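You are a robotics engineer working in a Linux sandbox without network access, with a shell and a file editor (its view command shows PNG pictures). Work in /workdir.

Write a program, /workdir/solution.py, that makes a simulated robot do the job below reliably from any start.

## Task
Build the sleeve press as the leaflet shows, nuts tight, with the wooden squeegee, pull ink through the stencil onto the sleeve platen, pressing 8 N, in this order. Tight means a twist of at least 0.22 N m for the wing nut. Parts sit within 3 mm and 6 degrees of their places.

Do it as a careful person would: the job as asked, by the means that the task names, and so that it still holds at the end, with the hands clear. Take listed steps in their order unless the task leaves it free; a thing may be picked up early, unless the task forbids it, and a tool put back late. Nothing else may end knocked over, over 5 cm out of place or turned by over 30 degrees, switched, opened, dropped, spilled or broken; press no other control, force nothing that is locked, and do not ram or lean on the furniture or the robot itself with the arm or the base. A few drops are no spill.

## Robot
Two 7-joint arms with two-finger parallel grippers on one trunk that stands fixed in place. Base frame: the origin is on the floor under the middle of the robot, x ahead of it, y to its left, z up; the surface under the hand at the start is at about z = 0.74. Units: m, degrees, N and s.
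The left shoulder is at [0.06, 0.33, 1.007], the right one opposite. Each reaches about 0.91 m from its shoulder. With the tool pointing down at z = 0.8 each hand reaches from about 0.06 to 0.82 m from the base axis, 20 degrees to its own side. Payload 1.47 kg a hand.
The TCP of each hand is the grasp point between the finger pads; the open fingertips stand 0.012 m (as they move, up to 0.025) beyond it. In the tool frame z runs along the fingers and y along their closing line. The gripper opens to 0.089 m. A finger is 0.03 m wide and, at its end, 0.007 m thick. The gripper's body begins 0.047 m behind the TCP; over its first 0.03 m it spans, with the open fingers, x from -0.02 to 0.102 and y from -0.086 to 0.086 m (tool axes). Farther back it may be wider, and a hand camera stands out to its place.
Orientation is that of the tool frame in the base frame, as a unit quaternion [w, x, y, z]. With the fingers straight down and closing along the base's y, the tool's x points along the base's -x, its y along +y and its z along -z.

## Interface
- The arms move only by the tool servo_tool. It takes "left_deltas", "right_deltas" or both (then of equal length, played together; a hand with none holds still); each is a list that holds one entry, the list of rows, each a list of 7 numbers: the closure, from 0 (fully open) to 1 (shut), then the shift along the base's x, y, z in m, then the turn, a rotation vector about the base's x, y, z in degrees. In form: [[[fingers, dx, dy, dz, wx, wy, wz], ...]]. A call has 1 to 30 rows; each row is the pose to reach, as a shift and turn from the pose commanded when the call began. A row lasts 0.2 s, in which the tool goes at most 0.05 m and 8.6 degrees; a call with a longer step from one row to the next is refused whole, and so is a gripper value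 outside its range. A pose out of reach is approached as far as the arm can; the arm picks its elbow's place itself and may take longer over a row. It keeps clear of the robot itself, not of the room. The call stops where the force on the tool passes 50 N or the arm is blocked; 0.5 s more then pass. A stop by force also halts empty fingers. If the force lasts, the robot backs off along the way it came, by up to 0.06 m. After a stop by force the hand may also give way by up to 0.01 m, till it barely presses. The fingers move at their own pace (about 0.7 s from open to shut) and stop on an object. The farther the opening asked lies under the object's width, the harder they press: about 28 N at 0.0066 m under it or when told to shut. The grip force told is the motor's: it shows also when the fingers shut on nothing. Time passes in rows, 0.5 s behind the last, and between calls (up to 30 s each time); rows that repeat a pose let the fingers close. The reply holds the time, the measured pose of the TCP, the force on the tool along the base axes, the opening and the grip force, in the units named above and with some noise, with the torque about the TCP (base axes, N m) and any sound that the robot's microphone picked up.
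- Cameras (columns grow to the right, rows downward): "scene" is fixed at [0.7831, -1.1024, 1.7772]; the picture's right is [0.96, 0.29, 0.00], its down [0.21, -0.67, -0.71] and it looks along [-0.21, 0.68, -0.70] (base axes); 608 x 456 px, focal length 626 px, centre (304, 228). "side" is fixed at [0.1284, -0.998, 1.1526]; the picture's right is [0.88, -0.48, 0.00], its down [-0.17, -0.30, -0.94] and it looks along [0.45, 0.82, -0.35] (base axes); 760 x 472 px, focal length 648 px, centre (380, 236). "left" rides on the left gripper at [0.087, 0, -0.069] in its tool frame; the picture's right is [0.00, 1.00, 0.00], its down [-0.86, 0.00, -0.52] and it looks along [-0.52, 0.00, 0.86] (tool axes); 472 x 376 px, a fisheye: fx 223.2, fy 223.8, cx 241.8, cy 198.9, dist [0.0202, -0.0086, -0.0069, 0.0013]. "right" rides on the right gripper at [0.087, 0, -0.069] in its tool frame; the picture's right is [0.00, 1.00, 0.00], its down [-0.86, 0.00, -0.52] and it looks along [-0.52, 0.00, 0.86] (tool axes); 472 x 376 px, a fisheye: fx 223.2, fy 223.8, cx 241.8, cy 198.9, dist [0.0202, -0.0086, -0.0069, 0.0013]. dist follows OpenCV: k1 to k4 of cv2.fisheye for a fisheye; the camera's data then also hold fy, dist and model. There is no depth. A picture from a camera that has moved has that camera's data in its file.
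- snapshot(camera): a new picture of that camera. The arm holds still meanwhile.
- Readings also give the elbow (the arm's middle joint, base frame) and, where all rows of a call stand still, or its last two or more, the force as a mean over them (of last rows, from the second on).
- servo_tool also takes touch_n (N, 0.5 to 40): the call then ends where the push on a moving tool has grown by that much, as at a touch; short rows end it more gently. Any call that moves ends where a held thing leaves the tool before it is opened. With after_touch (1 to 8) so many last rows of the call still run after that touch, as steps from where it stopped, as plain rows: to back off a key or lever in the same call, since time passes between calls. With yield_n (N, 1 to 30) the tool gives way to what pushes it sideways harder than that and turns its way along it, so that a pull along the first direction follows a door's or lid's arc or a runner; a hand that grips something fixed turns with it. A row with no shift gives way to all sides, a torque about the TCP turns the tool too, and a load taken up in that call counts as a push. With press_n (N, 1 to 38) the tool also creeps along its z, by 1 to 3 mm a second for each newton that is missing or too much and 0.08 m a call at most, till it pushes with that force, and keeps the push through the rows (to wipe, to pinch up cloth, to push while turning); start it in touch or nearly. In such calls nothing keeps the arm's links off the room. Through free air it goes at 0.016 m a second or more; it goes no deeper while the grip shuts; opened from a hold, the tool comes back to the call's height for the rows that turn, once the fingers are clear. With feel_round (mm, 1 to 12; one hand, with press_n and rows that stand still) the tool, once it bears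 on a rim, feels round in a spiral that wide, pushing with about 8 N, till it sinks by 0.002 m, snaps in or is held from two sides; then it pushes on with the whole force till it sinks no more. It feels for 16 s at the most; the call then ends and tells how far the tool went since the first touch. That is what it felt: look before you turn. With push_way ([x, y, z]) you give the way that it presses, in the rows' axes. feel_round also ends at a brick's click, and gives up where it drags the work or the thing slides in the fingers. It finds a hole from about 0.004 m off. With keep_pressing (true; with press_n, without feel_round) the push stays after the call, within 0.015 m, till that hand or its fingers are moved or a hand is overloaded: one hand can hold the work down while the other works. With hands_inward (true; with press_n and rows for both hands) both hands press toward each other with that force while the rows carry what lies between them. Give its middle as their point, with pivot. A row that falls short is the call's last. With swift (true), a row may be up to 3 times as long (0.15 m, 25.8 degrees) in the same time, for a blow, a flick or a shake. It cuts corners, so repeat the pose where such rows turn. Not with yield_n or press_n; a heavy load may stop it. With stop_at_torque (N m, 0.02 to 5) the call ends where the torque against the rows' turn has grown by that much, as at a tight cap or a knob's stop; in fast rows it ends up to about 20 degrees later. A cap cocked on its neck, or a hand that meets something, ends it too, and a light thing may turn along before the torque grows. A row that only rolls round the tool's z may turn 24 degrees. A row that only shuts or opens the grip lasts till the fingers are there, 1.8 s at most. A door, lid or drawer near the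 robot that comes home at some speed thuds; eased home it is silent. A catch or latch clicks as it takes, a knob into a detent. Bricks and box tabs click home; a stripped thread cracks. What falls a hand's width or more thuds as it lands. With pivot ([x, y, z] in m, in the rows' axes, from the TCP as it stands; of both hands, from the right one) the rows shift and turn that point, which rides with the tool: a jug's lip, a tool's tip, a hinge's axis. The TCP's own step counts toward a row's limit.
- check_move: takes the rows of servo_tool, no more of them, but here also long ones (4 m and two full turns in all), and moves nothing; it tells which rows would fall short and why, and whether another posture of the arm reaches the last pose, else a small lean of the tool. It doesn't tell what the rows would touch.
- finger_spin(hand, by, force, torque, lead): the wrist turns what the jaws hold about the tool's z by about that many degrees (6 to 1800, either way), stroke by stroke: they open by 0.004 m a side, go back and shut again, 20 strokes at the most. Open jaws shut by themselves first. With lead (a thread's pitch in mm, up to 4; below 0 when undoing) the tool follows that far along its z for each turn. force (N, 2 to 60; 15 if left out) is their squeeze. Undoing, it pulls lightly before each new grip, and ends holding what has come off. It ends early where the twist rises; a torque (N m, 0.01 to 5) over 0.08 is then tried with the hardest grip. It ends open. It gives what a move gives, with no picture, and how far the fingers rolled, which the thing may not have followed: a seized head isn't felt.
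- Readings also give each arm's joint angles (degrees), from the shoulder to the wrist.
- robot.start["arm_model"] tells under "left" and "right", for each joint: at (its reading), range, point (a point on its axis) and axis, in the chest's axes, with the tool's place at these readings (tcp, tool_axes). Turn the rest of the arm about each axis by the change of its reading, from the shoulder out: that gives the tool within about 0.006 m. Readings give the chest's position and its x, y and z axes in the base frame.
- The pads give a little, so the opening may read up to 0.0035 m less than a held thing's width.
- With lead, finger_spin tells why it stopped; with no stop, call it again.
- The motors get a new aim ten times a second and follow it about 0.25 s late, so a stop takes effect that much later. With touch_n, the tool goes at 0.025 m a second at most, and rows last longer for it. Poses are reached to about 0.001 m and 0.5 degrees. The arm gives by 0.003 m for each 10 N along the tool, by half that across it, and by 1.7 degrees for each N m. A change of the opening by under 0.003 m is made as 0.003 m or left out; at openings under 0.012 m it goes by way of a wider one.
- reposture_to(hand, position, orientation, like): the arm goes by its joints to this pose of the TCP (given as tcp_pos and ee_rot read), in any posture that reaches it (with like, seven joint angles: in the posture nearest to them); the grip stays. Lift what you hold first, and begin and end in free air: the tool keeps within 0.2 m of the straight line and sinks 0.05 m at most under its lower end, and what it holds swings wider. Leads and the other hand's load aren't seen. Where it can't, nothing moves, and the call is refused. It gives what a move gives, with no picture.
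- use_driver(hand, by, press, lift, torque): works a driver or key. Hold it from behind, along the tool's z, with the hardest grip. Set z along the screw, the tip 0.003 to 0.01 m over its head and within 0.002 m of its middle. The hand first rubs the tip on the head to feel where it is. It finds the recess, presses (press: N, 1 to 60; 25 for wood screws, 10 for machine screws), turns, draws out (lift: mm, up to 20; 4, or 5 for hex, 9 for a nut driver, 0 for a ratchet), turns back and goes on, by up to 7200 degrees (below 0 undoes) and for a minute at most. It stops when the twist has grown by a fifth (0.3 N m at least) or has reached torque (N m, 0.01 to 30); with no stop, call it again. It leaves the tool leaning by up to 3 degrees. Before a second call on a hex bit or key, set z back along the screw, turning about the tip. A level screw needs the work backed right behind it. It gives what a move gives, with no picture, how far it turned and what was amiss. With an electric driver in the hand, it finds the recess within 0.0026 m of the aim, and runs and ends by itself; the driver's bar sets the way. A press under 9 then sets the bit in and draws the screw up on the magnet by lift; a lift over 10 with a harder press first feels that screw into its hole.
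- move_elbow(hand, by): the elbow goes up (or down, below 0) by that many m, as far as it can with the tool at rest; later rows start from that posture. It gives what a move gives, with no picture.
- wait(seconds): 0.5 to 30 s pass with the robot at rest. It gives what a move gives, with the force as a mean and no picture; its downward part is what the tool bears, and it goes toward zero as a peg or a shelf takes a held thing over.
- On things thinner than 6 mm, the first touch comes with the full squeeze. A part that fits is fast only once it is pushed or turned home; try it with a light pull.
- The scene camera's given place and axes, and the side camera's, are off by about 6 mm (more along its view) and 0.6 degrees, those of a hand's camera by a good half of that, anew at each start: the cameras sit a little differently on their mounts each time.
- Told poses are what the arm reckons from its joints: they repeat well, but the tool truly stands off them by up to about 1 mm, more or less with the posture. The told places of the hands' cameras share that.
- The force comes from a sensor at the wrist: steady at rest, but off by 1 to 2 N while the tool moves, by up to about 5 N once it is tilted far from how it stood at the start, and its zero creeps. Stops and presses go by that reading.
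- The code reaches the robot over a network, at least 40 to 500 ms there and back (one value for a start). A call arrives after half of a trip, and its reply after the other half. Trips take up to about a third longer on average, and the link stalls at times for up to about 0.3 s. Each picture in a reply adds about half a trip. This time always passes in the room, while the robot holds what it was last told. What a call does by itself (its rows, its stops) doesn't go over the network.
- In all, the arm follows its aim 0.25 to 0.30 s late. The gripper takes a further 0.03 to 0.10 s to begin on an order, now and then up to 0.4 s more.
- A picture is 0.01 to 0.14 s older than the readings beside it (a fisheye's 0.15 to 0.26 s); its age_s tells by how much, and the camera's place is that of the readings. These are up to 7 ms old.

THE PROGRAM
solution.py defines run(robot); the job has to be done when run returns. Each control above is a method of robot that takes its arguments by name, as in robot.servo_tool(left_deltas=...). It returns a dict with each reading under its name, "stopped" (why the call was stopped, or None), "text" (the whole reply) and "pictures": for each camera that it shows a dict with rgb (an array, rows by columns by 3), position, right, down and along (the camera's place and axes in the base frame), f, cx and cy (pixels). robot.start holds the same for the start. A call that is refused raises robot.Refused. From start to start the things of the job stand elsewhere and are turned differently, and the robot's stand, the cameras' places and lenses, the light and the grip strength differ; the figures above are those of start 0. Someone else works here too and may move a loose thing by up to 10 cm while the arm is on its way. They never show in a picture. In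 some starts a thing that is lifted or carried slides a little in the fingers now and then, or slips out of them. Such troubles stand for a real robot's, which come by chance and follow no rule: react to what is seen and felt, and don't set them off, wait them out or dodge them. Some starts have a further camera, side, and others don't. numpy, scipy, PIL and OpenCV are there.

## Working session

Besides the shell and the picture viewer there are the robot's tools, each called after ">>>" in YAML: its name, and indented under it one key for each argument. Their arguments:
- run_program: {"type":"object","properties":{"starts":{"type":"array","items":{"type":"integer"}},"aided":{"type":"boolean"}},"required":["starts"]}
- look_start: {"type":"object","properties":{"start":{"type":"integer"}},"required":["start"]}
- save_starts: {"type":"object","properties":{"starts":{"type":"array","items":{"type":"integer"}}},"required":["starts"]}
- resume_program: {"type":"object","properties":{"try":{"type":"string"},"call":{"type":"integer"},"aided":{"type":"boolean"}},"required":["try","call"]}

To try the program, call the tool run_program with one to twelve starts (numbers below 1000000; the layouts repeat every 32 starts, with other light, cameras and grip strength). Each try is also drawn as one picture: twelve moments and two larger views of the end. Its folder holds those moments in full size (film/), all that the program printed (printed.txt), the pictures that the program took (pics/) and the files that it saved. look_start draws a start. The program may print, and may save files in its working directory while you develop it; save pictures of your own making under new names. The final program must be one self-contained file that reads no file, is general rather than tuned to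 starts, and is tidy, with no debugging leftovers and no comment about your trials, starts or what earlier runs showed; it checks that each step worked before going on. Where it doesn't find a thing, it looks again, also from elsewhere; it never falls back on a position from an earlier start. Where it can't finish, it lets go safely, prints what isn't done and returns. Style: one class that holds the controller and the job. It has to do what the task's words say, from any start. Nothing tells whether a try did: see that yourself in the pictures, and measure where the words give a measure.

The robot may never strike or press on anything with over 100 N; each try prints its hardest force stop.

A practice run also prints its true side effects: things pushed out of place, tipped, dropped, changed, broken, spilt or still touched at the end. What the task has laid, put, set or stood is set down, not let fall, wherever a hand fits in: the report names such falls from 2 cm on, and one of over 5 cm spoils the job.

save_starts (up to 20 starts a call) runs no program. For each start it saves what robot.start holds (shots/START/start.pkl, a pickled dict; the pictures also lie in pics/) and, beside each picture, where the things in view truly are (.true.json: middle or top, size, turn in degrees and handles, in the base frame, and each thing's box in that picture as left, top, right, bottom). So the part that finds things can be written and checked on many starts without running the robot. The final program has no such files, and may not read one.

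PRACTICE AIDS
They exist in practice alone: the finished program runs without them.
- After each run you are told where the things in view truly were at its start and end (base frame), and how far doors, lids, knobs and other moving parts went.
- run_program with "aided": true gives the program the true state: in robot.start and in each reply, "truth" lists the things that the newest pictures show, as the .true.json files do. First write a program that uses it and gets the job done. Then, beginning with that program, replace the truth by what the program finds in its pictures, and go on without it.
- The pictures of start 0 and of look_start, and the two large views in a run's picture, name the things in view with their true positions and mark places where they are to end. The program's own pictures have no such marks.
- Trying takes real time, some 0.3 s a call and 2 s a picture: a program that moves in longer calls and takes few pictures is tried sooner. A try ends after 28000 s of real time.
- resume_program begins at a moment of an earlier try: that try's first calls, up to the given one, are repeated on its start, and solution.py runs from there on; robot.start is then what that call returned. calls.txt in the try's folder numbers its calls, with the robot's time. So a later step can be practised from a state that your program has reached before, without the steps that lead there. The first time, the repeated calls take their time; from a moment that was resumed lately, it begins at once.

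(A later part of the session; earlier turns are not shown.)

View /workdir/view/a.png

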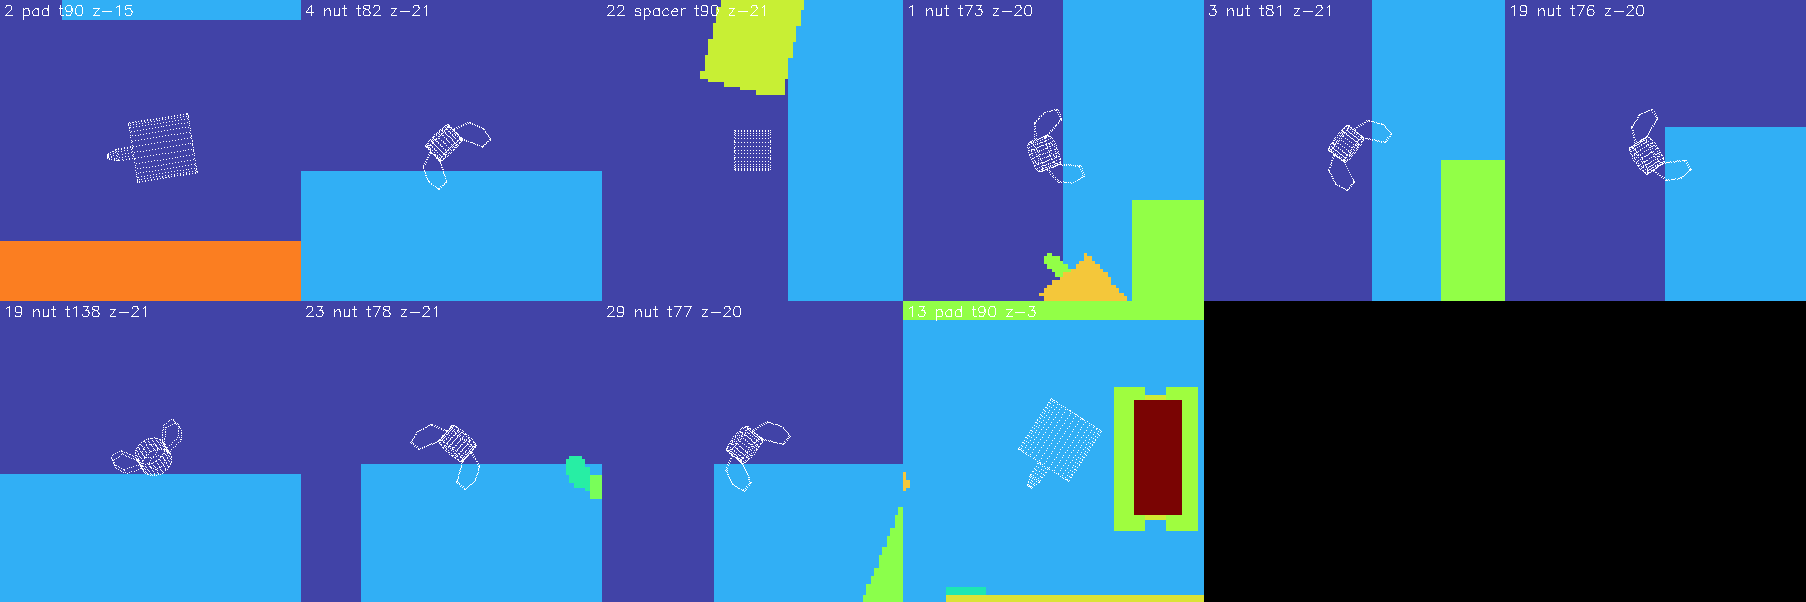

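```bash
cd /workdir; wc -l dev/p*.py; cat dev/p1_geo.py dev/p2_model.py
```

```text
  110 dev/p1_geo.py
  154 dev/p2_model.py
  370 dev/p3_vis.py
  201 dev/p4_plan.py
  835 total
"""Builds the sleeve press from its loose parts and pulls one print with the squeegee.

Lengths are in mm, angles in degrees, forces in N. A pose is a 4 x 4 matrix. A part's own frame has its origin in
the middle of its underside, z up and x along its length. The press frame has its origin in the middle of the base's
top and x toward the studs.
"""
from functools import lru_cache
from itertools import islice, product
from types import SimpleNamespace

import cv2
import numpy as np
from scipy.spatial import ConvexHull
from scipy.spatial.transform import Rotation

UP = np.array([0., 0., 1.])
DOWN = np.diag([-1., 1., -1.])
inv = np.linalg.inv
norm = np.linalg.norm


# ---------------------------------------------------------------- geometry

def rot(vector):
    return Rotation.from_rotvec(vector, degrees=True).as_matrix()


def rotvec(matrix):
    return Rotation.from_matrix(matrix).as_rotvec(degrees=True)


def unit(v):
    return v / np.maximum(norm(v, axis=-1, keepdims=True), 1e-12)


def wrap(angle, period=360):
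    return (angle + period / 2) % period - period / 2


def angle_between(a, b):
    return np.degrees(np.arccos(np.clip(np.sum(unit(a) * unit(b), axis=-1), -1, 1)))


def bearing(v):
    return np.degrees(np.arctan2(v[..., 1], v[..., 0]))


def frame(place=(0, 0, 0), turn=(0, 0, 0)):
    """A pose from a position and a rotation (vector or matrix)."""
    pose = np.eye(4)
    pose[:3, :3] = turn if np.ndim(turn) == 2 else rot(turn)
    pose[:3, 3] = place
    return pose


def apply(pose, points):
    return np.asarray(points) @ pose[:3, :3].T + pose[:3, 3]


def shifted(pose, by):
    return frame(pose[:3, 3] + by, pose[:3, :3])


def turned_about(pose, point, turn):
    return frame(point, turn) @ frame(-np.asarray(point)) @ pose


def swing(start, end):
    """The shortest rotation that takes one direction to another."""
    axis = np.cross(start, end)
    return rot((unit(axis) if norm(axis) > 1e-9 else np.array([1., 0, 0])) * angle_between(start, end))


def tool_turn(azimuth, lean=0.):
    """Tool orientation with the camera's side toward azimuth; a positive lean raises the camera."""
    return rot([0, 0, azimuth + 180]) @ rot([0, lean, 0]) @ DOWN


def twist_of(turn):
    """The azimuth that the camera's side has once the tool is swung to point straight down."""
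    return bearing(swing(turn[:, 2], -UP) @ turn[:, 0])


def box(xs, ys, zs):
    return np.array([[x, y, z] for x in xs for y in ys for z in zs], float)


def lattice(ranges, pitch):
    """Points all over the surface of a box."""
    axes = [np.linspace(a, b, int(abs(b - a) // pitch) + 2) for a, b in ranges]
    grid = np.stack(np.meshgrid(*axes, indexing='ij'), axis=-1)
    surface = np.ones(grid.shape[:3], bool)
    surface[1:-1, 1:-1, 1:-1] = False
    return grid[surface]


def lathe(profile, x=0., y=0., sides=32):
    """A convex solid of revolution from (radius, height) pairs."""
    angles = np.arange(sides) * 2 * np.pi / sides
    return np.array([[x + r * np.cos(a), y + r * np.sin(a), z] for r, z in profile for a in angles])


def slab(outline, thickness, side=1):
    """A convex plate in the x-z plane from (x, z) pairs, mirrored in x if side is -1."""
    return np.array([[side * x, y, z] for x, z in outline for y in (-thickness / 2, thickness / 2)], float)


def fingertip(opening):
    """How far the fingertips stand beyond the TCP."""
    return np.sqrt(51.1 ** 2 - (opening / 2 - 10) ** 2) - 25.6


# ---------------------------------------------------------------- models

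def make_shape(pieces, rims=(), pitch=1.5):
    """A rigid thing made of coloured convex solids, with points along its edges for matching against pictures.

    A rim is the mouth of a hole: (x, y, z, radius, 1 if it faces up or -1 if it faces down).
    """
    colours, solids = zip(*pieces)
    faces, edges = [], []
    for solid in solids:
        hull = ConvexHull(solid)
        faces.append(np.unique(hull.equations.round(5), axis=0))
        for i, (corners, neighbours) in enumerate(zip(hull.simplices, hull.neighbors)):
            for k, j in enumerate(neighbours):
                first, second = hull.equations[i, :3], hull.equations[j, :3]
                if j > i and first @ second < 0.9999:
                    a, b = solid[np.delete(corners, k)]
                    count = max(1, round(norm(b - a) / pitch))
                    edges += [[a + (b - a) * (n + 0.5) / count, unit(b - a), first, second] for n in range(count)]
    creases = len(edges)
    for x, y, z, radius, facing in rims:
        for a in np.linspace(0, 2 * np.pi, 20, endpoint=False):
            edges.append([[x + radius * np.cos(a), y + radius * np.sin(a), z], [-np.sin(a), np.cos(a), 0],
                          facing * UP, facing * UP])
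    edge, tangent, first, second = np.array(edges).transpose(1, 0, 2)
    sharp = np.sum(first * second, axis=1) < 0.8
    sharp[creases:] = True
    points = np.vstack(solids)
    centre = (points.min(0) + points.max(0)) / 2
    return SimpleNamespace(colours=colours, solids=solids, points=points, centre=centre, faces=faces, edge=edge,
                           radius=norm(points - centre, axis=1).max(), tangent=tangent, first=first, second=second,
                           sharp=sharp)


def hides(shape, points, eye):
    """Which of the points the shape hides from the eye; all in its own frame."""
    hidden = np.zeros(len(points), bool)
    for faces in shape.faces:
        height = points @ faces[:, :3].T + faces[:, 3]
        rate = (eye - points) @ faces[:, :3].T
        crossing = -height / np.where(abs(rate) < 1e-9, 1e-9, rate)
        hidden |= np.where(rate < 0, crossing, 0).max(1).clip(0) < np.where(rate >= 0, crossing, 1).min(1)
    return hidden


def visible_edges(shape, eye):
    """The shape's edge points that are seen from the eye, and which of them lie on an outline."""
    first = np.sum(shape.first * (eye - shape.edge), axis=1)
    second = np.sum(shape.second * (eye - shape.edge), axis=1)
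    outline = first * second < 0
    index = np.flatnonzero(outline | (shape.sharp & (first > 0) & (second > 0)))
    index = index[~hides(shape, shape.edge[index] + 0.25 * unit(shape.first[index] + shape.second[index]), eye)]
    return index, outline[index]


def holes(xs, radius, bottom=None, top=None):
    return [(x, 0, z, radius, facing) for x in xs for z, facing in ((bottom, -1), (top, 1)) if z is not None]


TABLE_LEVEL, BOARD_LEVEL, TABLE_EDGE = -30, -18, -204
POSTS = [(60, -365), (60, -421)]
STUDS = [(105, -105), (105, 105)]
PEGS = [(-110, -55), (-110, 55)]
WING = [(8, 3.5), (16, 6.5), (19, 13.5), (18, 20), (12.5, 20), (7.5, 9.5)]
HANDLE = [(-28, 25), (28, 25), (28, 71), (24, 75), (-24, 75), (-28, 71)]
CHEEK = [(9, 0), (29, 0), (29, 19), (19, 23), (9, 19)]

BASE = make_shape([('walnut', box((-130, 130), (-140, 140), (-18, 0)))]
                  + [('metal', lathe([(4, 0), (4, 42), (3, 44)], x, y, 16)) for x, y in STUDS]
                  + [('metal', lathe([(4, 0), (4, 19), (2, 26)], x, 0, 16)) for x in (-45, 35)]
                  + [('metal', lathe([(3.75, 0), (3.75, 6), (1.5, 12)], x, y, 16)) for x, y in PEGS], pitch=4)
BOARD = make_shape([('board', box((-165, 165), (-450, 450), (TABLE_LEVEL, BOARD_LEVEL)))]
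                   + [('pine', box((40 + s * 6, 40 + s * 20), (175, 245), (BOARD_LEVEL, 1))) for s in (1, -1)]
                   + [('pine', box((x - 9, x + 9), (275, 435), (BOARD_LEVEL, -10))) for x in (-55, 125)]
                   + [('pine', lathe([(r, BOARD_LEVEL), (r, top)], x, y, 12))
                      for x, y in POSTS for r, top in ((7, -9), (3.5, 1))], pitch=20)
SHAPES = {
    'spacer': make_shape([('black', lathe([(10, 0), (10, 18)]))], holes([0], 4.5, 0, 18)),
    'rail': make_shape([('redwood', box((-125, 125), (-19, 19), (0, 12)))]
                       + [('metal', lathe([(2.5, 12), (2.5, 19), (1.5, 21)], x, 0, 8)) for x in (-20, 20)],
                       holes([-105, 105], 5, 0, 12), pitch=3),
    'washer': make_shape([('metal', lathe([(12, 0), (12, 3)]))], holes([0], 4.5, 0, 3)),
    'nut': make_shape([('metal', lathe([(8, 0), (8, 10)], sides=24))] + [('metal', slab(WING, 3, s)) for s in (1, -1)],
                      holes([0], 4, 0, 10), pitch=1.2),
    'fork': make_shape([('yellow', box((-29, 29), (-8, 8), (0, 4)))]
                       + [('yellow', slab(CHEEK, 16, s)) for s in (1, -1)], holes([-20, 20], 3.5, 0)),
    'riser': make_shape([('pine', box((-58, 58), (-18, 18), (0, 17)))], holes([-40, 40], 5, 0, 17), pitch=2.5),
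    'platen': make_shape([('black', box((-75, 75), (-28, 28), (9, 12))), ('pine', box((-75, 75), (-28, 28), (0, 9)))],
                         holes([-40, 40], 5, 0), pitch=3),
    'pad': make_shape([('blue', lathe([(15, 0), (15, 30)])),
                       ('metal', lathe([(3, 30), (3, 38), (1.2, 43)], sides=12))], holes([0], 4, 0)),
    'screen': make_shape([('metal', box((-100, 100), (s * 57, s * 75), (0, 18))) for s in (1, -1)]
                         + [('metal', box((s * 82, s * 100), (-75, 75), (0, 18))) for s in (1, -1)]
                         + [('metal', box((100, 118), (-7, 7), (9, 17)))], pitch=4),
    'squeegee': make_shape([('redwood', slab(HANDLE, 22)),
                            ('yellow', box((-30, 30), (-4, 4), (0, 25)))], pitch=2),
}

# The ways in which each part can rest: (tilt about its x, roll about its z, the turn after which it looks the same).
RESTS = {
    'spacer': [(0, 0, 0), (90, 0, 180)],
    'rail': [(0, 0, 180)],
    'washer': [(0, 0, 0)],
    'nut': [(0, 0, 180), (90, 0, 360), (92, 18, 360), (92, -18, 360), (119, 0, 360), (180, 0, 180)],
    'fork': [(0, 0, 180), (90, 0, 360)],
    'riser': [(0, 0, 180), (90, 0, 180)],
    'platen': [(0, 0, 180)],
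    'pad': [(0, 0, 0), (90, 0, 360)],
    'screen': [(0, 0, 360)],
    'squeegee': [(0, 0, 180), (90, 0, 360)],
}

# Each material's log brightness and two log tints relative to the board's, then their spreads.
COLOURS = {
    'board': ((-0.03, 0, 0), (0.16, 0.018, 0.011)),
    'table': ((-0.17, -0.27, -0.11), (0.3, 0.028, 0.022)),
    'walnut': ((-0.55, 0.02, 0.09), (0.17, 0.045, 0.016)),
    'redwood': ((-0.46, 0.16, 0.125), (0.19, 0.06, 0.025)),
    'pine': ((-0.2, 0.19, 0), (0.22, 0.04, 0.02)),
    'black': ((-0.95, -0.24, 0.03), (0.22, 0.06, 0.02)),
    'metal': ((0, -0.2, 0.02), (0.28, 0.06, 0.017)),
    'blue': ((-0.35, -0.84, -0.11), (0.3, 0.13, 0.06)),
    'yellow': ((-0.25, 0.7, -0.36), (0.32, 0.2, 0.13)),
}
TINTS = np.array([[1 / 3, 1 / 3, 1 / 3], [0.55, 0.28, -0.83], [0.83, -1.38, 0.55]], np.float32)


OPEN, WRIST_HEIGHT, WRIST_OFFSET = 88.8, 247, 76
CAMERA = np.array([87., 0, -69])


def gripper_boxes(narrowest, widest):
    """Boxes in the tool frame round the fingers as they move between two openings, then round the rest of the hand."""
    tip, half = fingertip(narrowest), widest / 2
    fingers, rest = [], []
    for s in (1, -1):
        fingers += [((-15.5, 15.5), (s * narrowest / 2, s * (half + 7)), (tip - 40, tip)),
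                    ((-7.5, 7.5), (s * (half + 7), s * (half + 15)), (tip - 40, tip - 12))]
        rest += [((-15, 15), (s * half, s * (half + 24)), (tip - 60, tip - 36)),
                 ((-13, 13), (s * half, s * (half + 44)), (-95, tip - 58))]
    rest += [((-26, 26), (-53, 53), (-95, -47)), ((-39, 39), (-53, 53), (-200, -95)),
             ((-58, -34), (-19, 19), (-122, -86)), ((70, 114), (-20, 20), (-108, -62))]
    return fingers, rest


@lru_cache(maxsize=64)
def gripper_points(narrowest, widest):
    """Points on the fingers, then on the rest of the hand and wherever the wrist may be, in the tool frame."""
    fingers, rest = gripper_boxes(narrowest, widest)
    wrist = [rot([0, 0, a]) @ ([WRIST_OFFSET, 0, -WRIST_HEIGHT] + rot([0, b, 0]) @ [45, 0, 0])
             for a in range(-125, 126, 10) for b in range(0, 360, 30)]
    return np.vstack([lattice(b, 4) for b in fingers]), np.vstack([lattice(b, 12) for b in rest] + [wrist])
```

```bash
cd /workdir; cat dev/p3_vis.py
```

```text
# ---------------------------------------------------------------- pictures

def make_view(picture, mount=np.eye(4)):
    """One picture of a hand camera. `told` is the camera's pose as the robot tells it, `pose` the corrected one."""
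    axes = Rotation.from_matrix(np.transpose([picture['right'], picture['down'], picture['along']]))
    told = frame(np.array(picture['position']) * 1000, axes.as_matrix())
    view = SimpleNamespace(told=told, pose=told @ mount, image=np.asarray(picture['rgb'], np.float32),
                           focal=np.array([picture['f'], picture['fy']]), lens=[*picture['dist'][::-1], 1],
                           middle=np.array([picture['cx'], picture['cy']]) - 0.5, chances=None, creases=True)
    view.usable = np.zeros(view.image.shape[:2], np.uint8)
    view.usable[3:-3, 3:-3] = pixel_rays(view)[3:-3, 3:-3, 2] > 0.51
    return view


def project(view, points, pose=None):
    pose = view.pose if pose is None else pose
    ray = (points - pose[:3, 3]) @ pose[:3, :3]
    across = np.hypot(ray[..., 0], ray[..., 1]) + 1e-9
    angle = np.arctan2(across, ray[..., 2]).clip(0, 1.5)
    return ray[..., :2] * (angle * np.polyval(view.lens, angle ** 2) / across)[..., None] * view.focal + view.middle


def pixel_rays(view):
    """Each pixel's direction in the camera's frame."""
    flat = (np.stack(np.indices(view.image.shape[:2])[::-1], axis=-1) - view.middle) / view.focal
    angles = np.linspace(0, 1.5, 200)
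    angle = np.interp(norm(flat, axis=-1), angles * np.polyval(view.lens, angles ** 2), angles)
    return np.dstack([unit(flat) * np.sin(angle)[..., None], np.cos(angle)])


def paint(canvas, pixels, value, margin=0):
    """Fills the convex hull of the pixel positions."""
    outline = cv2.convexHull((pixels * 8).round().astype(np.int32))
    cv2.fillConvexPoly(canvas, outline, value, shift=3)
    if margin:
        cv2.polylines(canvas, [outline], True, value, 2 * margin + 1, shift=3)


def sample(image, pixels):
    """The image's values at any array of pixel positions; 0 outside it."""
    shape = pixels.shape[:-1]
    if not pixels.size:
        return np.zeros(shape + image.shape[2:], image.dtype)
    grid = pixels.reshape(shape[0], -1, 2).astype(np.float32)
    return cv2.remap(image, grid, None, cv2.INTER_LINEAR).reshape(shape + image.shape[2:])


def match_edges(shape, pose, view, reach, others=()):
    """Pairs the shape's visible edge points with the picture's edges within `reach` pixels of them."""
    eye = view.pose[:3, 3]
    index, outline = visible_edges(shape, apply(inv(pose), eye))
    points = apply(pose, shape.edge[index])
    pixels = project(view, points)
    keep = (sample(view.usable, pixels) > 0) & (outline | view.creases)
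    for other, other_pose in others:
        back = inv(other_pose)
        keep &= ~hides(other, apply(back, points + 0.5 * unit(eye - points)), apply(back, eye))
    index, points, pixels = index[keep], points[keep], pixels[keep]
    along = unit(project(view, points + 0.1 * shape.tangent[index] @ pose[:3, :3].T) - pixels)
    across = along[:, ::-1] * [1, -1]
    steps = np.arange(-reach - 1, reach + 1.1, 0.5)
    line = pixels[:, None] + across[:, None] * steps[:, None]
    values = sum(sample(view.image, line + k * along[:, None]) for k in (-1, 0, 1)) / 3
    slope = norm(values[:, 3:] + values[:, 2:-1] - values[:, 1:-2] - values[:, :-3], axis=2) / 2
    steps = (steps[3:] + steps[:-3]) / 2
    peak = (slope[:, 1:-1] >= slope[:, 2:]) & (slope[:, 1:-1] > slope[:, :-2])
    merit = peak * np.sqrt(slope[:, 1:-1]) * np.exp(-0.5 * (steps[1:-1] / reach) ** 2)
    best, rows = merit.argmax(1) + 1, np.arange(len(index))
    before, at, after = (slope[rows, best + k] for k in (-1, 0, 1))
    offset = steps[best] + 0.25 * (before - after) / np.minimum(before - 2 * at + after, -1e-6)
    weight = np.clip(at / 15, 0, 1) * peak[rows, best - 1]
    return SimpleNamespace(view=view, points=shape.edge[index], across=across, offset=offset, weight=weight,
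                           found=pixels + across * offset[:, None], outline=outline[keep])


def misfit(match, pose, camera=None):
    return np.sum((project(match.view, apply(pose, match.points), camera) - match.found) * match.across, axis=1)


def robust_step(errors, values, weights, spread, scale):
    """One Gauss-Newton step on `values` that is little swayed by errors over `scale`; `spread` is their prior."""
    start = errors(values)
    slopes = np.stack([(errors(values + 0.01 * e) - start) / 0.01 for e in np.eye(len(values))], axis=1)
    stiffness = 1 / np.square(spread)
    step = np.zeros(len(values))
    for _ in range(4):
        trust = weights / (1 + ((start + slopes @ step) / scale) ** 2)
        step = -np.linalg.solve(slopes.T @ (slopes * trust[:, None]) + np.diag(stiffness),
                                slopes.T @ (trust * start) + stiffness * values)
    return values + step


def edge_support(matches):
    """The share of the outline that has a clear edge right on it in the pictures."""
    hits = np.concatenate([(m.weight * np.exp(-0.5 * (m.offset / 0.7) ** 2))[m.outline] for m in matches])
    return hits.sum() / max(len(hits), 20)


def refine(shape, pose, views, spread=(5, 5, 2, 10, 10, 10), reaches=(4, 3, 2, 2, 1.5), others=()):
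    """Moves a shape until its edges lie on those of the pictures. Returns its pose and its edge support."""
    centre = apply(pose, shape.centre)

    def moved(v):
        return shifted(turned_about(pose, centre, v[3:]), v[:3])

    values = np.zeros(6)
    for reach in reaches:
        matches = [match_edges(shape, moved(values), view, reach, others) for view in views]
        values = robust_step(lambda v: np.concatenate([misfit(m, moved(v)) for m in matches]), values,
                             np.concatenate([m.weight for m in matches]), spread, reach / 4)
    return moved(values), edge_support(matches)


def calibrate(views, base, mount, height_spread, reaches):
    """Finds how a hand camera really sits on its mount, together with the base's pose, from pictures of the base."""
    def unpack(v):
        return mount @ frame(v[:3], v[3:6]), shifted(turned_about(base, base[:3, 3], v[9] * UP), v[6:9])

    def errors(v):
        new_mount, new_base = unpack(v)
        return np.concatenate([misfit(m, new_base, m.view.told @ new_mount) for m in matches])

    values = np.zeros(10)
    for reach in reaches:
        matches = [match_edges(BASE, unpack(values)[1], view, reach) for view in views]
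        values = robust_step(errors, values, np.concatenate([m.weight for m in matches]),
                             [4, 4, 4, 0.5, 0.5, 0.5, 20, 20, height_spread, 5], reach / 4)
        for view in views:
            view.pose = view.told @ unpack(values)[0]
    return (*unpack(values), edge_support(matches))


def plane_grid(centre, half, pitch):
    """A square grid of points on a level plane; rows run along y and columns along x."""
    steps = np.arange(-half, half + 1) * pitch
    return centre + np.stack([*np.meshgrid(steps, steps), np.zeros((len(steps),) * 2)], axis=-1)


def colour_features(view):
    return np.log(cv2.GaussianBlur(view.image, (0, 0), 0.8) + 8) @ TINTS.T


def find_base(views, level):
    """A rough pose of the press: a dark square on a long, light board that is redder than the table."""
    pitch, centre = 4, np.array([520., 0, level])
    grid = plane_grid(centre, 200, pitch)
    x, y = (plane_grid(np.zeros(3), 130, pitch)[..., k] for k in (0, 1))
    best = -np.inf, None
    layers = []
    for view in views:
        pixels = project(view, grid)
        seen = sample(view.usable, pixels).astype(np.float32)
        features = sample(colour_features(view), pixels)
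        for weights in ([1, 0, -4], [0, 0, 4]):
            value = features @ np.float32(weights)
            around = cv2.GaussianBlur(value * seen, (0, 0), 5) / (cv2.GaussianBlur(seen, (0, 0), 5) + 1e-6)
            layers.append(seen * np.clip(value - around, -0.15, 0.15))
    for yaw in range(-30, 31, 3):
        u, v, _ = np.moveaxis(np.stack([x, y, 0 * x], axis=-1) @ rot([0, 0, yaw]), -1, 0)
        out_of_base = np.maximum(abs(u) - 130, abs(v) - 140)
        out_of_board = np.maximum(abs(u) - 165, abs(v) - 450)
        templates = [np.sign(d) * (abs(d) < 16) for d in (out_of_base, -out_of_board)]
        score = sum(cv2.matchTemplate(sum(layers[k::2]), templates[k].astype(np.float32), cv2.TM_CCORR) * weight
                    for k, weight in enumerate((1, 0.4)))
        _, top, _, (column, row) = cv2.minMaxLoc(score)
        if top > best[0]:
            best = top, frame(grid[row + 130, column + 130], [0, 0, yaw])
    return best[1]


def backdrop(view, base):
    """What lies behind each pixel: 1 the table, 2 the board, 3 the base, 0 anything else."""
    camera = inv(base) @ view.pose
    rays = pixel_rays(view) @ camera[:3, :3].T
    labels = np.zeros(view.usable.shape, np.uint8)
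    for label, level, near, far, wide in ((1, TABLE_LEVEL, TABLE_EDGE + 2, 330, 620), (2, BOARD_LEVEL, -165, 165, 450),
                                          (3, 0, -130, 130, 140)):
        x, y, _ = np.moveaxis(camera[:3, 3] + rays * (level - camera[2, 3]) / np.minimum(rays[..., 2:], -1e-3), -1, 0)
        labels[(x > near) & (x < far) & (abs(y) < wide)] = label
    return labels


def colour_chances(view, base):
    """For each material, how likely each pixel is to show it. Table, board and base serve as the white balance."""
    if view.chances is None:
        features, view.backdrop = colour_features(view), backdrop(view, base)
        ground = (view.backdrop * view.usable)[::4, ::4]
        excess = features[::4, ::4] - np.float32([COLOURS[k][0] for k in ('board', 'table', 'board', 'walnut')])[ground]
        worth = np.float32([0, 0.1, 1, 0.5])[ground]
        trials = excess[ground > 0][::max(1, np.count_nonzero(ground) // 60)]

        def trust(light):
            return worth * np.exp(-0.5 * np.square((excess - light) / np.float32([0.3, 0.04, 0.03])).sum(2))

        light = usual = max(trials, key=lambda trial: trust(trial).sum(), default=np.zeros(3, np.float32))
        for _ in range(3):
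            weight = trust(light)
            usual = (excess * weight[..., None]).sum((0, 1)) / (weight.sum() + 1e-6)
            light = ((cv2.GaussianBlur(excess * weight[..., None], (0, 0), 8) + 0.01 * usual)
                     / (cv2.GaussianBlur(weight, (0, 0), 8) + 0.01)[..., None])
        features -= cv2.resize(light, features.shape[1::-1])
        odds = {name: (1 + np.square((features - mean) / spread).sum(2) / 6) ** -4.5 / spread.prod()
                for name, (mean, spread) in zip(COLOURS, np.float32(list(COLOURS.values())))}
        total = sum(odds.values()) + 0.1
        view.chances = {name: value / total for name, value in odds.items()}
    return view.chances


def evidence(view, base, colour, others):
    """Per pixel: from 1 where the colour is seen to -1 where it isn't; 0 where it may belong to something else."""
    values = 2 * colour_chances(view, base)[colour] - 1
    telling = view.usable.copy()
    if colour in ('metal', 'black'):
        telling[(view.backdrop == 0) & (values > -0.5)] = 0
    if colour == 'redwood':
        paint(telling, project(view, apply(base, lattice([(-130, 130), (-140, 140), (BOARD_LEVEL, 0)], 30))), 0, 2)
    for solid, own in zip(BASE.solids + BOARD.solids, BASE.colours + BOARD.colours):
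        if own == colour:
            paint(telling, project(view, apply(base, solid)), 0, 1)
    for shape, pose in others:
        paint(telling, project(view, apply(pose, shape.edge)), 0, 1)
    return values * telling


def colour_view(view, seen):
    """A stand-in for a view that shows only the outlines of a part's colours."""
    image = np.dstack(list(seen.values())) * 20
    usable = cv2.erode(np.uint8(image[..., 0] != 0), np.ones((5, 5)))
    return SimpleNamespace(**{**vars(view), 'image': image, 'usable': usable, 'creases': False})


def silhouettes(shape, pose, eye, centre, half, pitch):
    """For each of the shape's colours, where it shows when cast from the eye onto a plane_grid."""
    names = list(dict.fromkeys(shape.colours))
    canvas = np.zeros((2 * half + 1,) * 2, np.uint8)
    solids = [apply(pose, solid) - eye for solid in shape.solids]
    for k in np.argsort([-norm(solid.mean(0)) for solid in solids]):
        cast = eye[:2] + solids[k][:, :2] * (centre[2] - eye[2]) / solids[k][:, 2:]
        paint(canvas, (cast - centre[:2]) / pitch + half, names.index(shape.colours[k]) + 1)
    return {name: np.float32(canvas == k + 1) for k, name in enumerate(names)}


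def sharpness(view, point):
    """A weight for what a view tells about a place: little from afar, nothing from low down."""
    ray = view.pose[:3, 3] - point
    return (unit(ray)[..., 2] > 0.45) * unit(ray)[..., 2] * (100 / norm(ray, axis=-1)) ** 2


def overlap(shape, pose, views, maps):
    """How well the shape's silhouettes agree with the colours in the pictures, from 0 to 1."""
    centre, pitch = apply(pose, shape.centre), max(0.7, shape.radius / 60)
    half = int(1.6 * shape.radius / pitch) + 8
    shared = joint = whole = 1e-6
    for view, seen in zip(views, maps):
        pixels, weight = project(view, plane_grid(centre, half, pitch)), sharpness(view, centre)
        masks = silhouettes(shape, pose, view.pose[:3, 3], centre, half, pitch)
        body = sum(masks.values())
        fringe = cv2.dilate(body, np.ones((17, 17))) - body
        for colour, mask in masks.items():
            values = sample(seen[colour], pixels)
            shared += weight * np.sum(mask * values.clip(0))
            joint += weight * np.sum(mask * abs(values) + fringe * values.clip(0) * (colour == shape.colours[0]))
            whole += weight * mask.sum()
    return shared / max(joint, 0.25 * whole)


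def resting(shape, foot, tilt, roll, yaw):
    """The pose in which a shape rests on level ground with its middle over `foot`."""
    turn = rot([0, 0, yaw]) @ rot([tilt, 0, 0]) @ rot([0, 0, roll])
    return frame(foot - [*(turn @ shape.centre)[:2], np.min(shape.points @ turn[2])], turn)


def guesses(name, views, maps, foot, reach):
    """Resting poses of a part within `reach` of a point on the ground that best explain the colours seen there."""
    shape, found = SHAPES[name], []
    pitch = max(1., shape.radius / 35)
    half, slack = int(1.5 * shape.radius / pitch) + 3, int(reach / pitch)
    for tilt, roll, period in RESTS[name]:
        centre = np.append(foot[:2], apply(resting(shape, foot, tilt, roll, 0), shape.solids[0])[:, 2].mean())
        grid = plane_grid(centre, half + slack, pitch)
        patches = [{colour: sample(image, project(view, grid)) for colour, image in seen.items()}
                   for view, seen in zip(views, maps)]
        scored = []
        for yaw in np.arange(0, period or 1, 15 if shape.radius < 40 else 6):
            pose, score = resting(shape, foot, tilt, roll, yaw), 0
            for view, patch in zip(views, patches):
                for colour, mask in silhouettes(shape, pose, view.pose[:3, 3], centre, half, pitch).items():
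                    score = score + sharpness(view, centre) * cv2.matchTemplate(patch[colour], mask, cv2.TM_CCORR)
            _, top, _, place = cv2.minMaxLoc(np.float32(score))
            scored.append((top, shifted(pose, [*(np.array(place) - slack) * pitch, 0])))
        peaks = [entry for k, entry in enumerate(scored)
                 if entry[0] >= max(scored[k - 1][0], scored[(k + 1) % len(scored)][0])]
        found += sorted(peaks, key=lambda entry: -entry[0])[:2]
    return found


def levels_at(place, name):
    """The heights in the press frame of the surfaces that a part at this place may rest on."""
    x, y = np.abs(place[:2])
    if name == 'screen':
        return [-10]
    if name == 'washer' and min(norm(place[:2] - post) for post in POSTS) < 15:
        return [-9]
    return [level for level, there in ((0, x < 135 and y < 145),
                                       (BOARD_LEVEL, (x > 120 or y > 130) and x < 180 and y < 465),
                                       (TABLE_LEVEL, x > 155 or y > 440)) if there]


def ground_level(points):
    """The height of the table, board or base under points of the press frame."""
    x, y = abs(points[..., 0]), abs(points[..., 1])
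    return np.where((x < 130) & (y < 140), 0, np.where((x < 165) & (y < 450), BOARD_LEVEL, TABLE_LEVEL))


def freedoms(name, pose):
    """How far a fit may move a resting part, each with a doubt: on flat ground it can't tilt, over an edge it can."""
    around = apply(pose, SHAPES[name].points)[:, None] + box((-4, 4), (-4, 4), [0])
    give = {'nut': 2, 'washer': 0.5}.get(name, 0.05)
    return [((5, 5, 0.5, give, give, 10), 0)] + [((5, 5, 4, 10, 10, 10), 0.05)] * bool(np.ptp(ground_level(around)))


def hot_spots(name, views, maps, base, near, reach):
    """Places in the press frame where patches of a part's colour and size show, the clearest first."""
    shape, pitch = SHAPES[name], 3
    blur = {'rail': 4, 'riser': 5, 'platen': 7, 'screen': 25}.get(name, 2)
    grid = plane_grid(UP * (BOARD_LEVEL + {'squeegee': 50}.get(name, shape.centre[2])), 190, pitch)[:, 115:-95]
    x, y, points = grid[..., 0], grid[..., 1], apply(base, grid)
    values = [sample(seen[shape.colours[0]], project(view, points)) for view, seen in zip(views, maps)]
    weights = [sharpness(view, points) for view in views]
    heat = (sum(w * v.clip(0) for w, v in zip(weights, values))
            / (sum(w * abs(v) for w, v in zip(weights, values)) + 0.02))
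    heat *= (x > TABLE_EDGE - 5) & ((x < 180) | (abs(y) > 340) | (name == 'rail'))
    heat = cv2.GaussianBlur(np.float32(heat), (0, 0), blur)
    heat -= cv2.GaussianBlur(heat, (0, 0), 3 * blur) * (name != 'screen')
    if near is not None:
        heat *= norm(points[..., :2] - near[:2], axis=-1) < reach
    least = max(0.03, 0.25 * heat.max())
    while heat.max() > least:
        column, row = cv2.minMaxLoc(heat)[3]
        cv2.circle(heat, (column, row), int((5 + 1.4 * shape.radius) / pitch), 0, -1)
        yield grid[row, column]


def locate(name, views, base, others, near=None, reach=0):
    """Looks for a part, everywhere or within `reach` of a place. Returns what might be it, the likeliest first."""
    shape, found = SHAPES[name], []
    maps = [{colour: evidence(view, base, colour, others) for colour in dict.fromkeys(shape.colours)} for view in views]
    for place in islice(hot_spots(name, views, maps, base, near, reach), 2 if shape.radius > 35 else 6):
        point = apply(base, place)
        worth = [sharpness(view, point) * sample(view.usable, project(view, point[None]))[0] for view in views]
        rank = [k for k in np.argsort(worth)[::-1][:4] if worth[k] > 0]
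        chosen, seen = [views[k] for k in rank], [maps[k] for k in rank]
        outlines = [colour_view(views[k], maps[k]) for k in rank]
        options = [guess for level in levels_at(place, name) if rank
                   for guess in guesses(name, chosen, seen, apply(base, [*place[:2], level]), 8 + 0.8 * shape.radius)]
        options.sort(key=lambda guess: -guess[0])
        for guess in [pose for score, pose in options[:6] if score > 0.6 * options[0][0]]:
            for spread, doubt in freedoms(name, inv(base) @ guess):
                pose, _ = refine(shape, guess, outlines, spread, (12, 10, 7, 5) if shape.radius > 35 else (6, 4))
                pose, support = refine(shape, pose, chosen, spread, (3, 2, 2, 1.5), [(BASE, base), *others])
                agreement = overlap(shape, pose, chosen, seen)
                found.append(SimpleNamespace(pose=pose, centre=apply(pose, shape.centre), agreement=agreement,
                                             support=support, merit=agreement + support - doubt))
    distinct = []
    for fit in sorted(found, key=lambda fit: -fit.merit):
        if all(norm(fit.centre - other.centre) > 0.9 * shape.radius for other in distinct):
            distinct.append(fit)
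    return distinct
```

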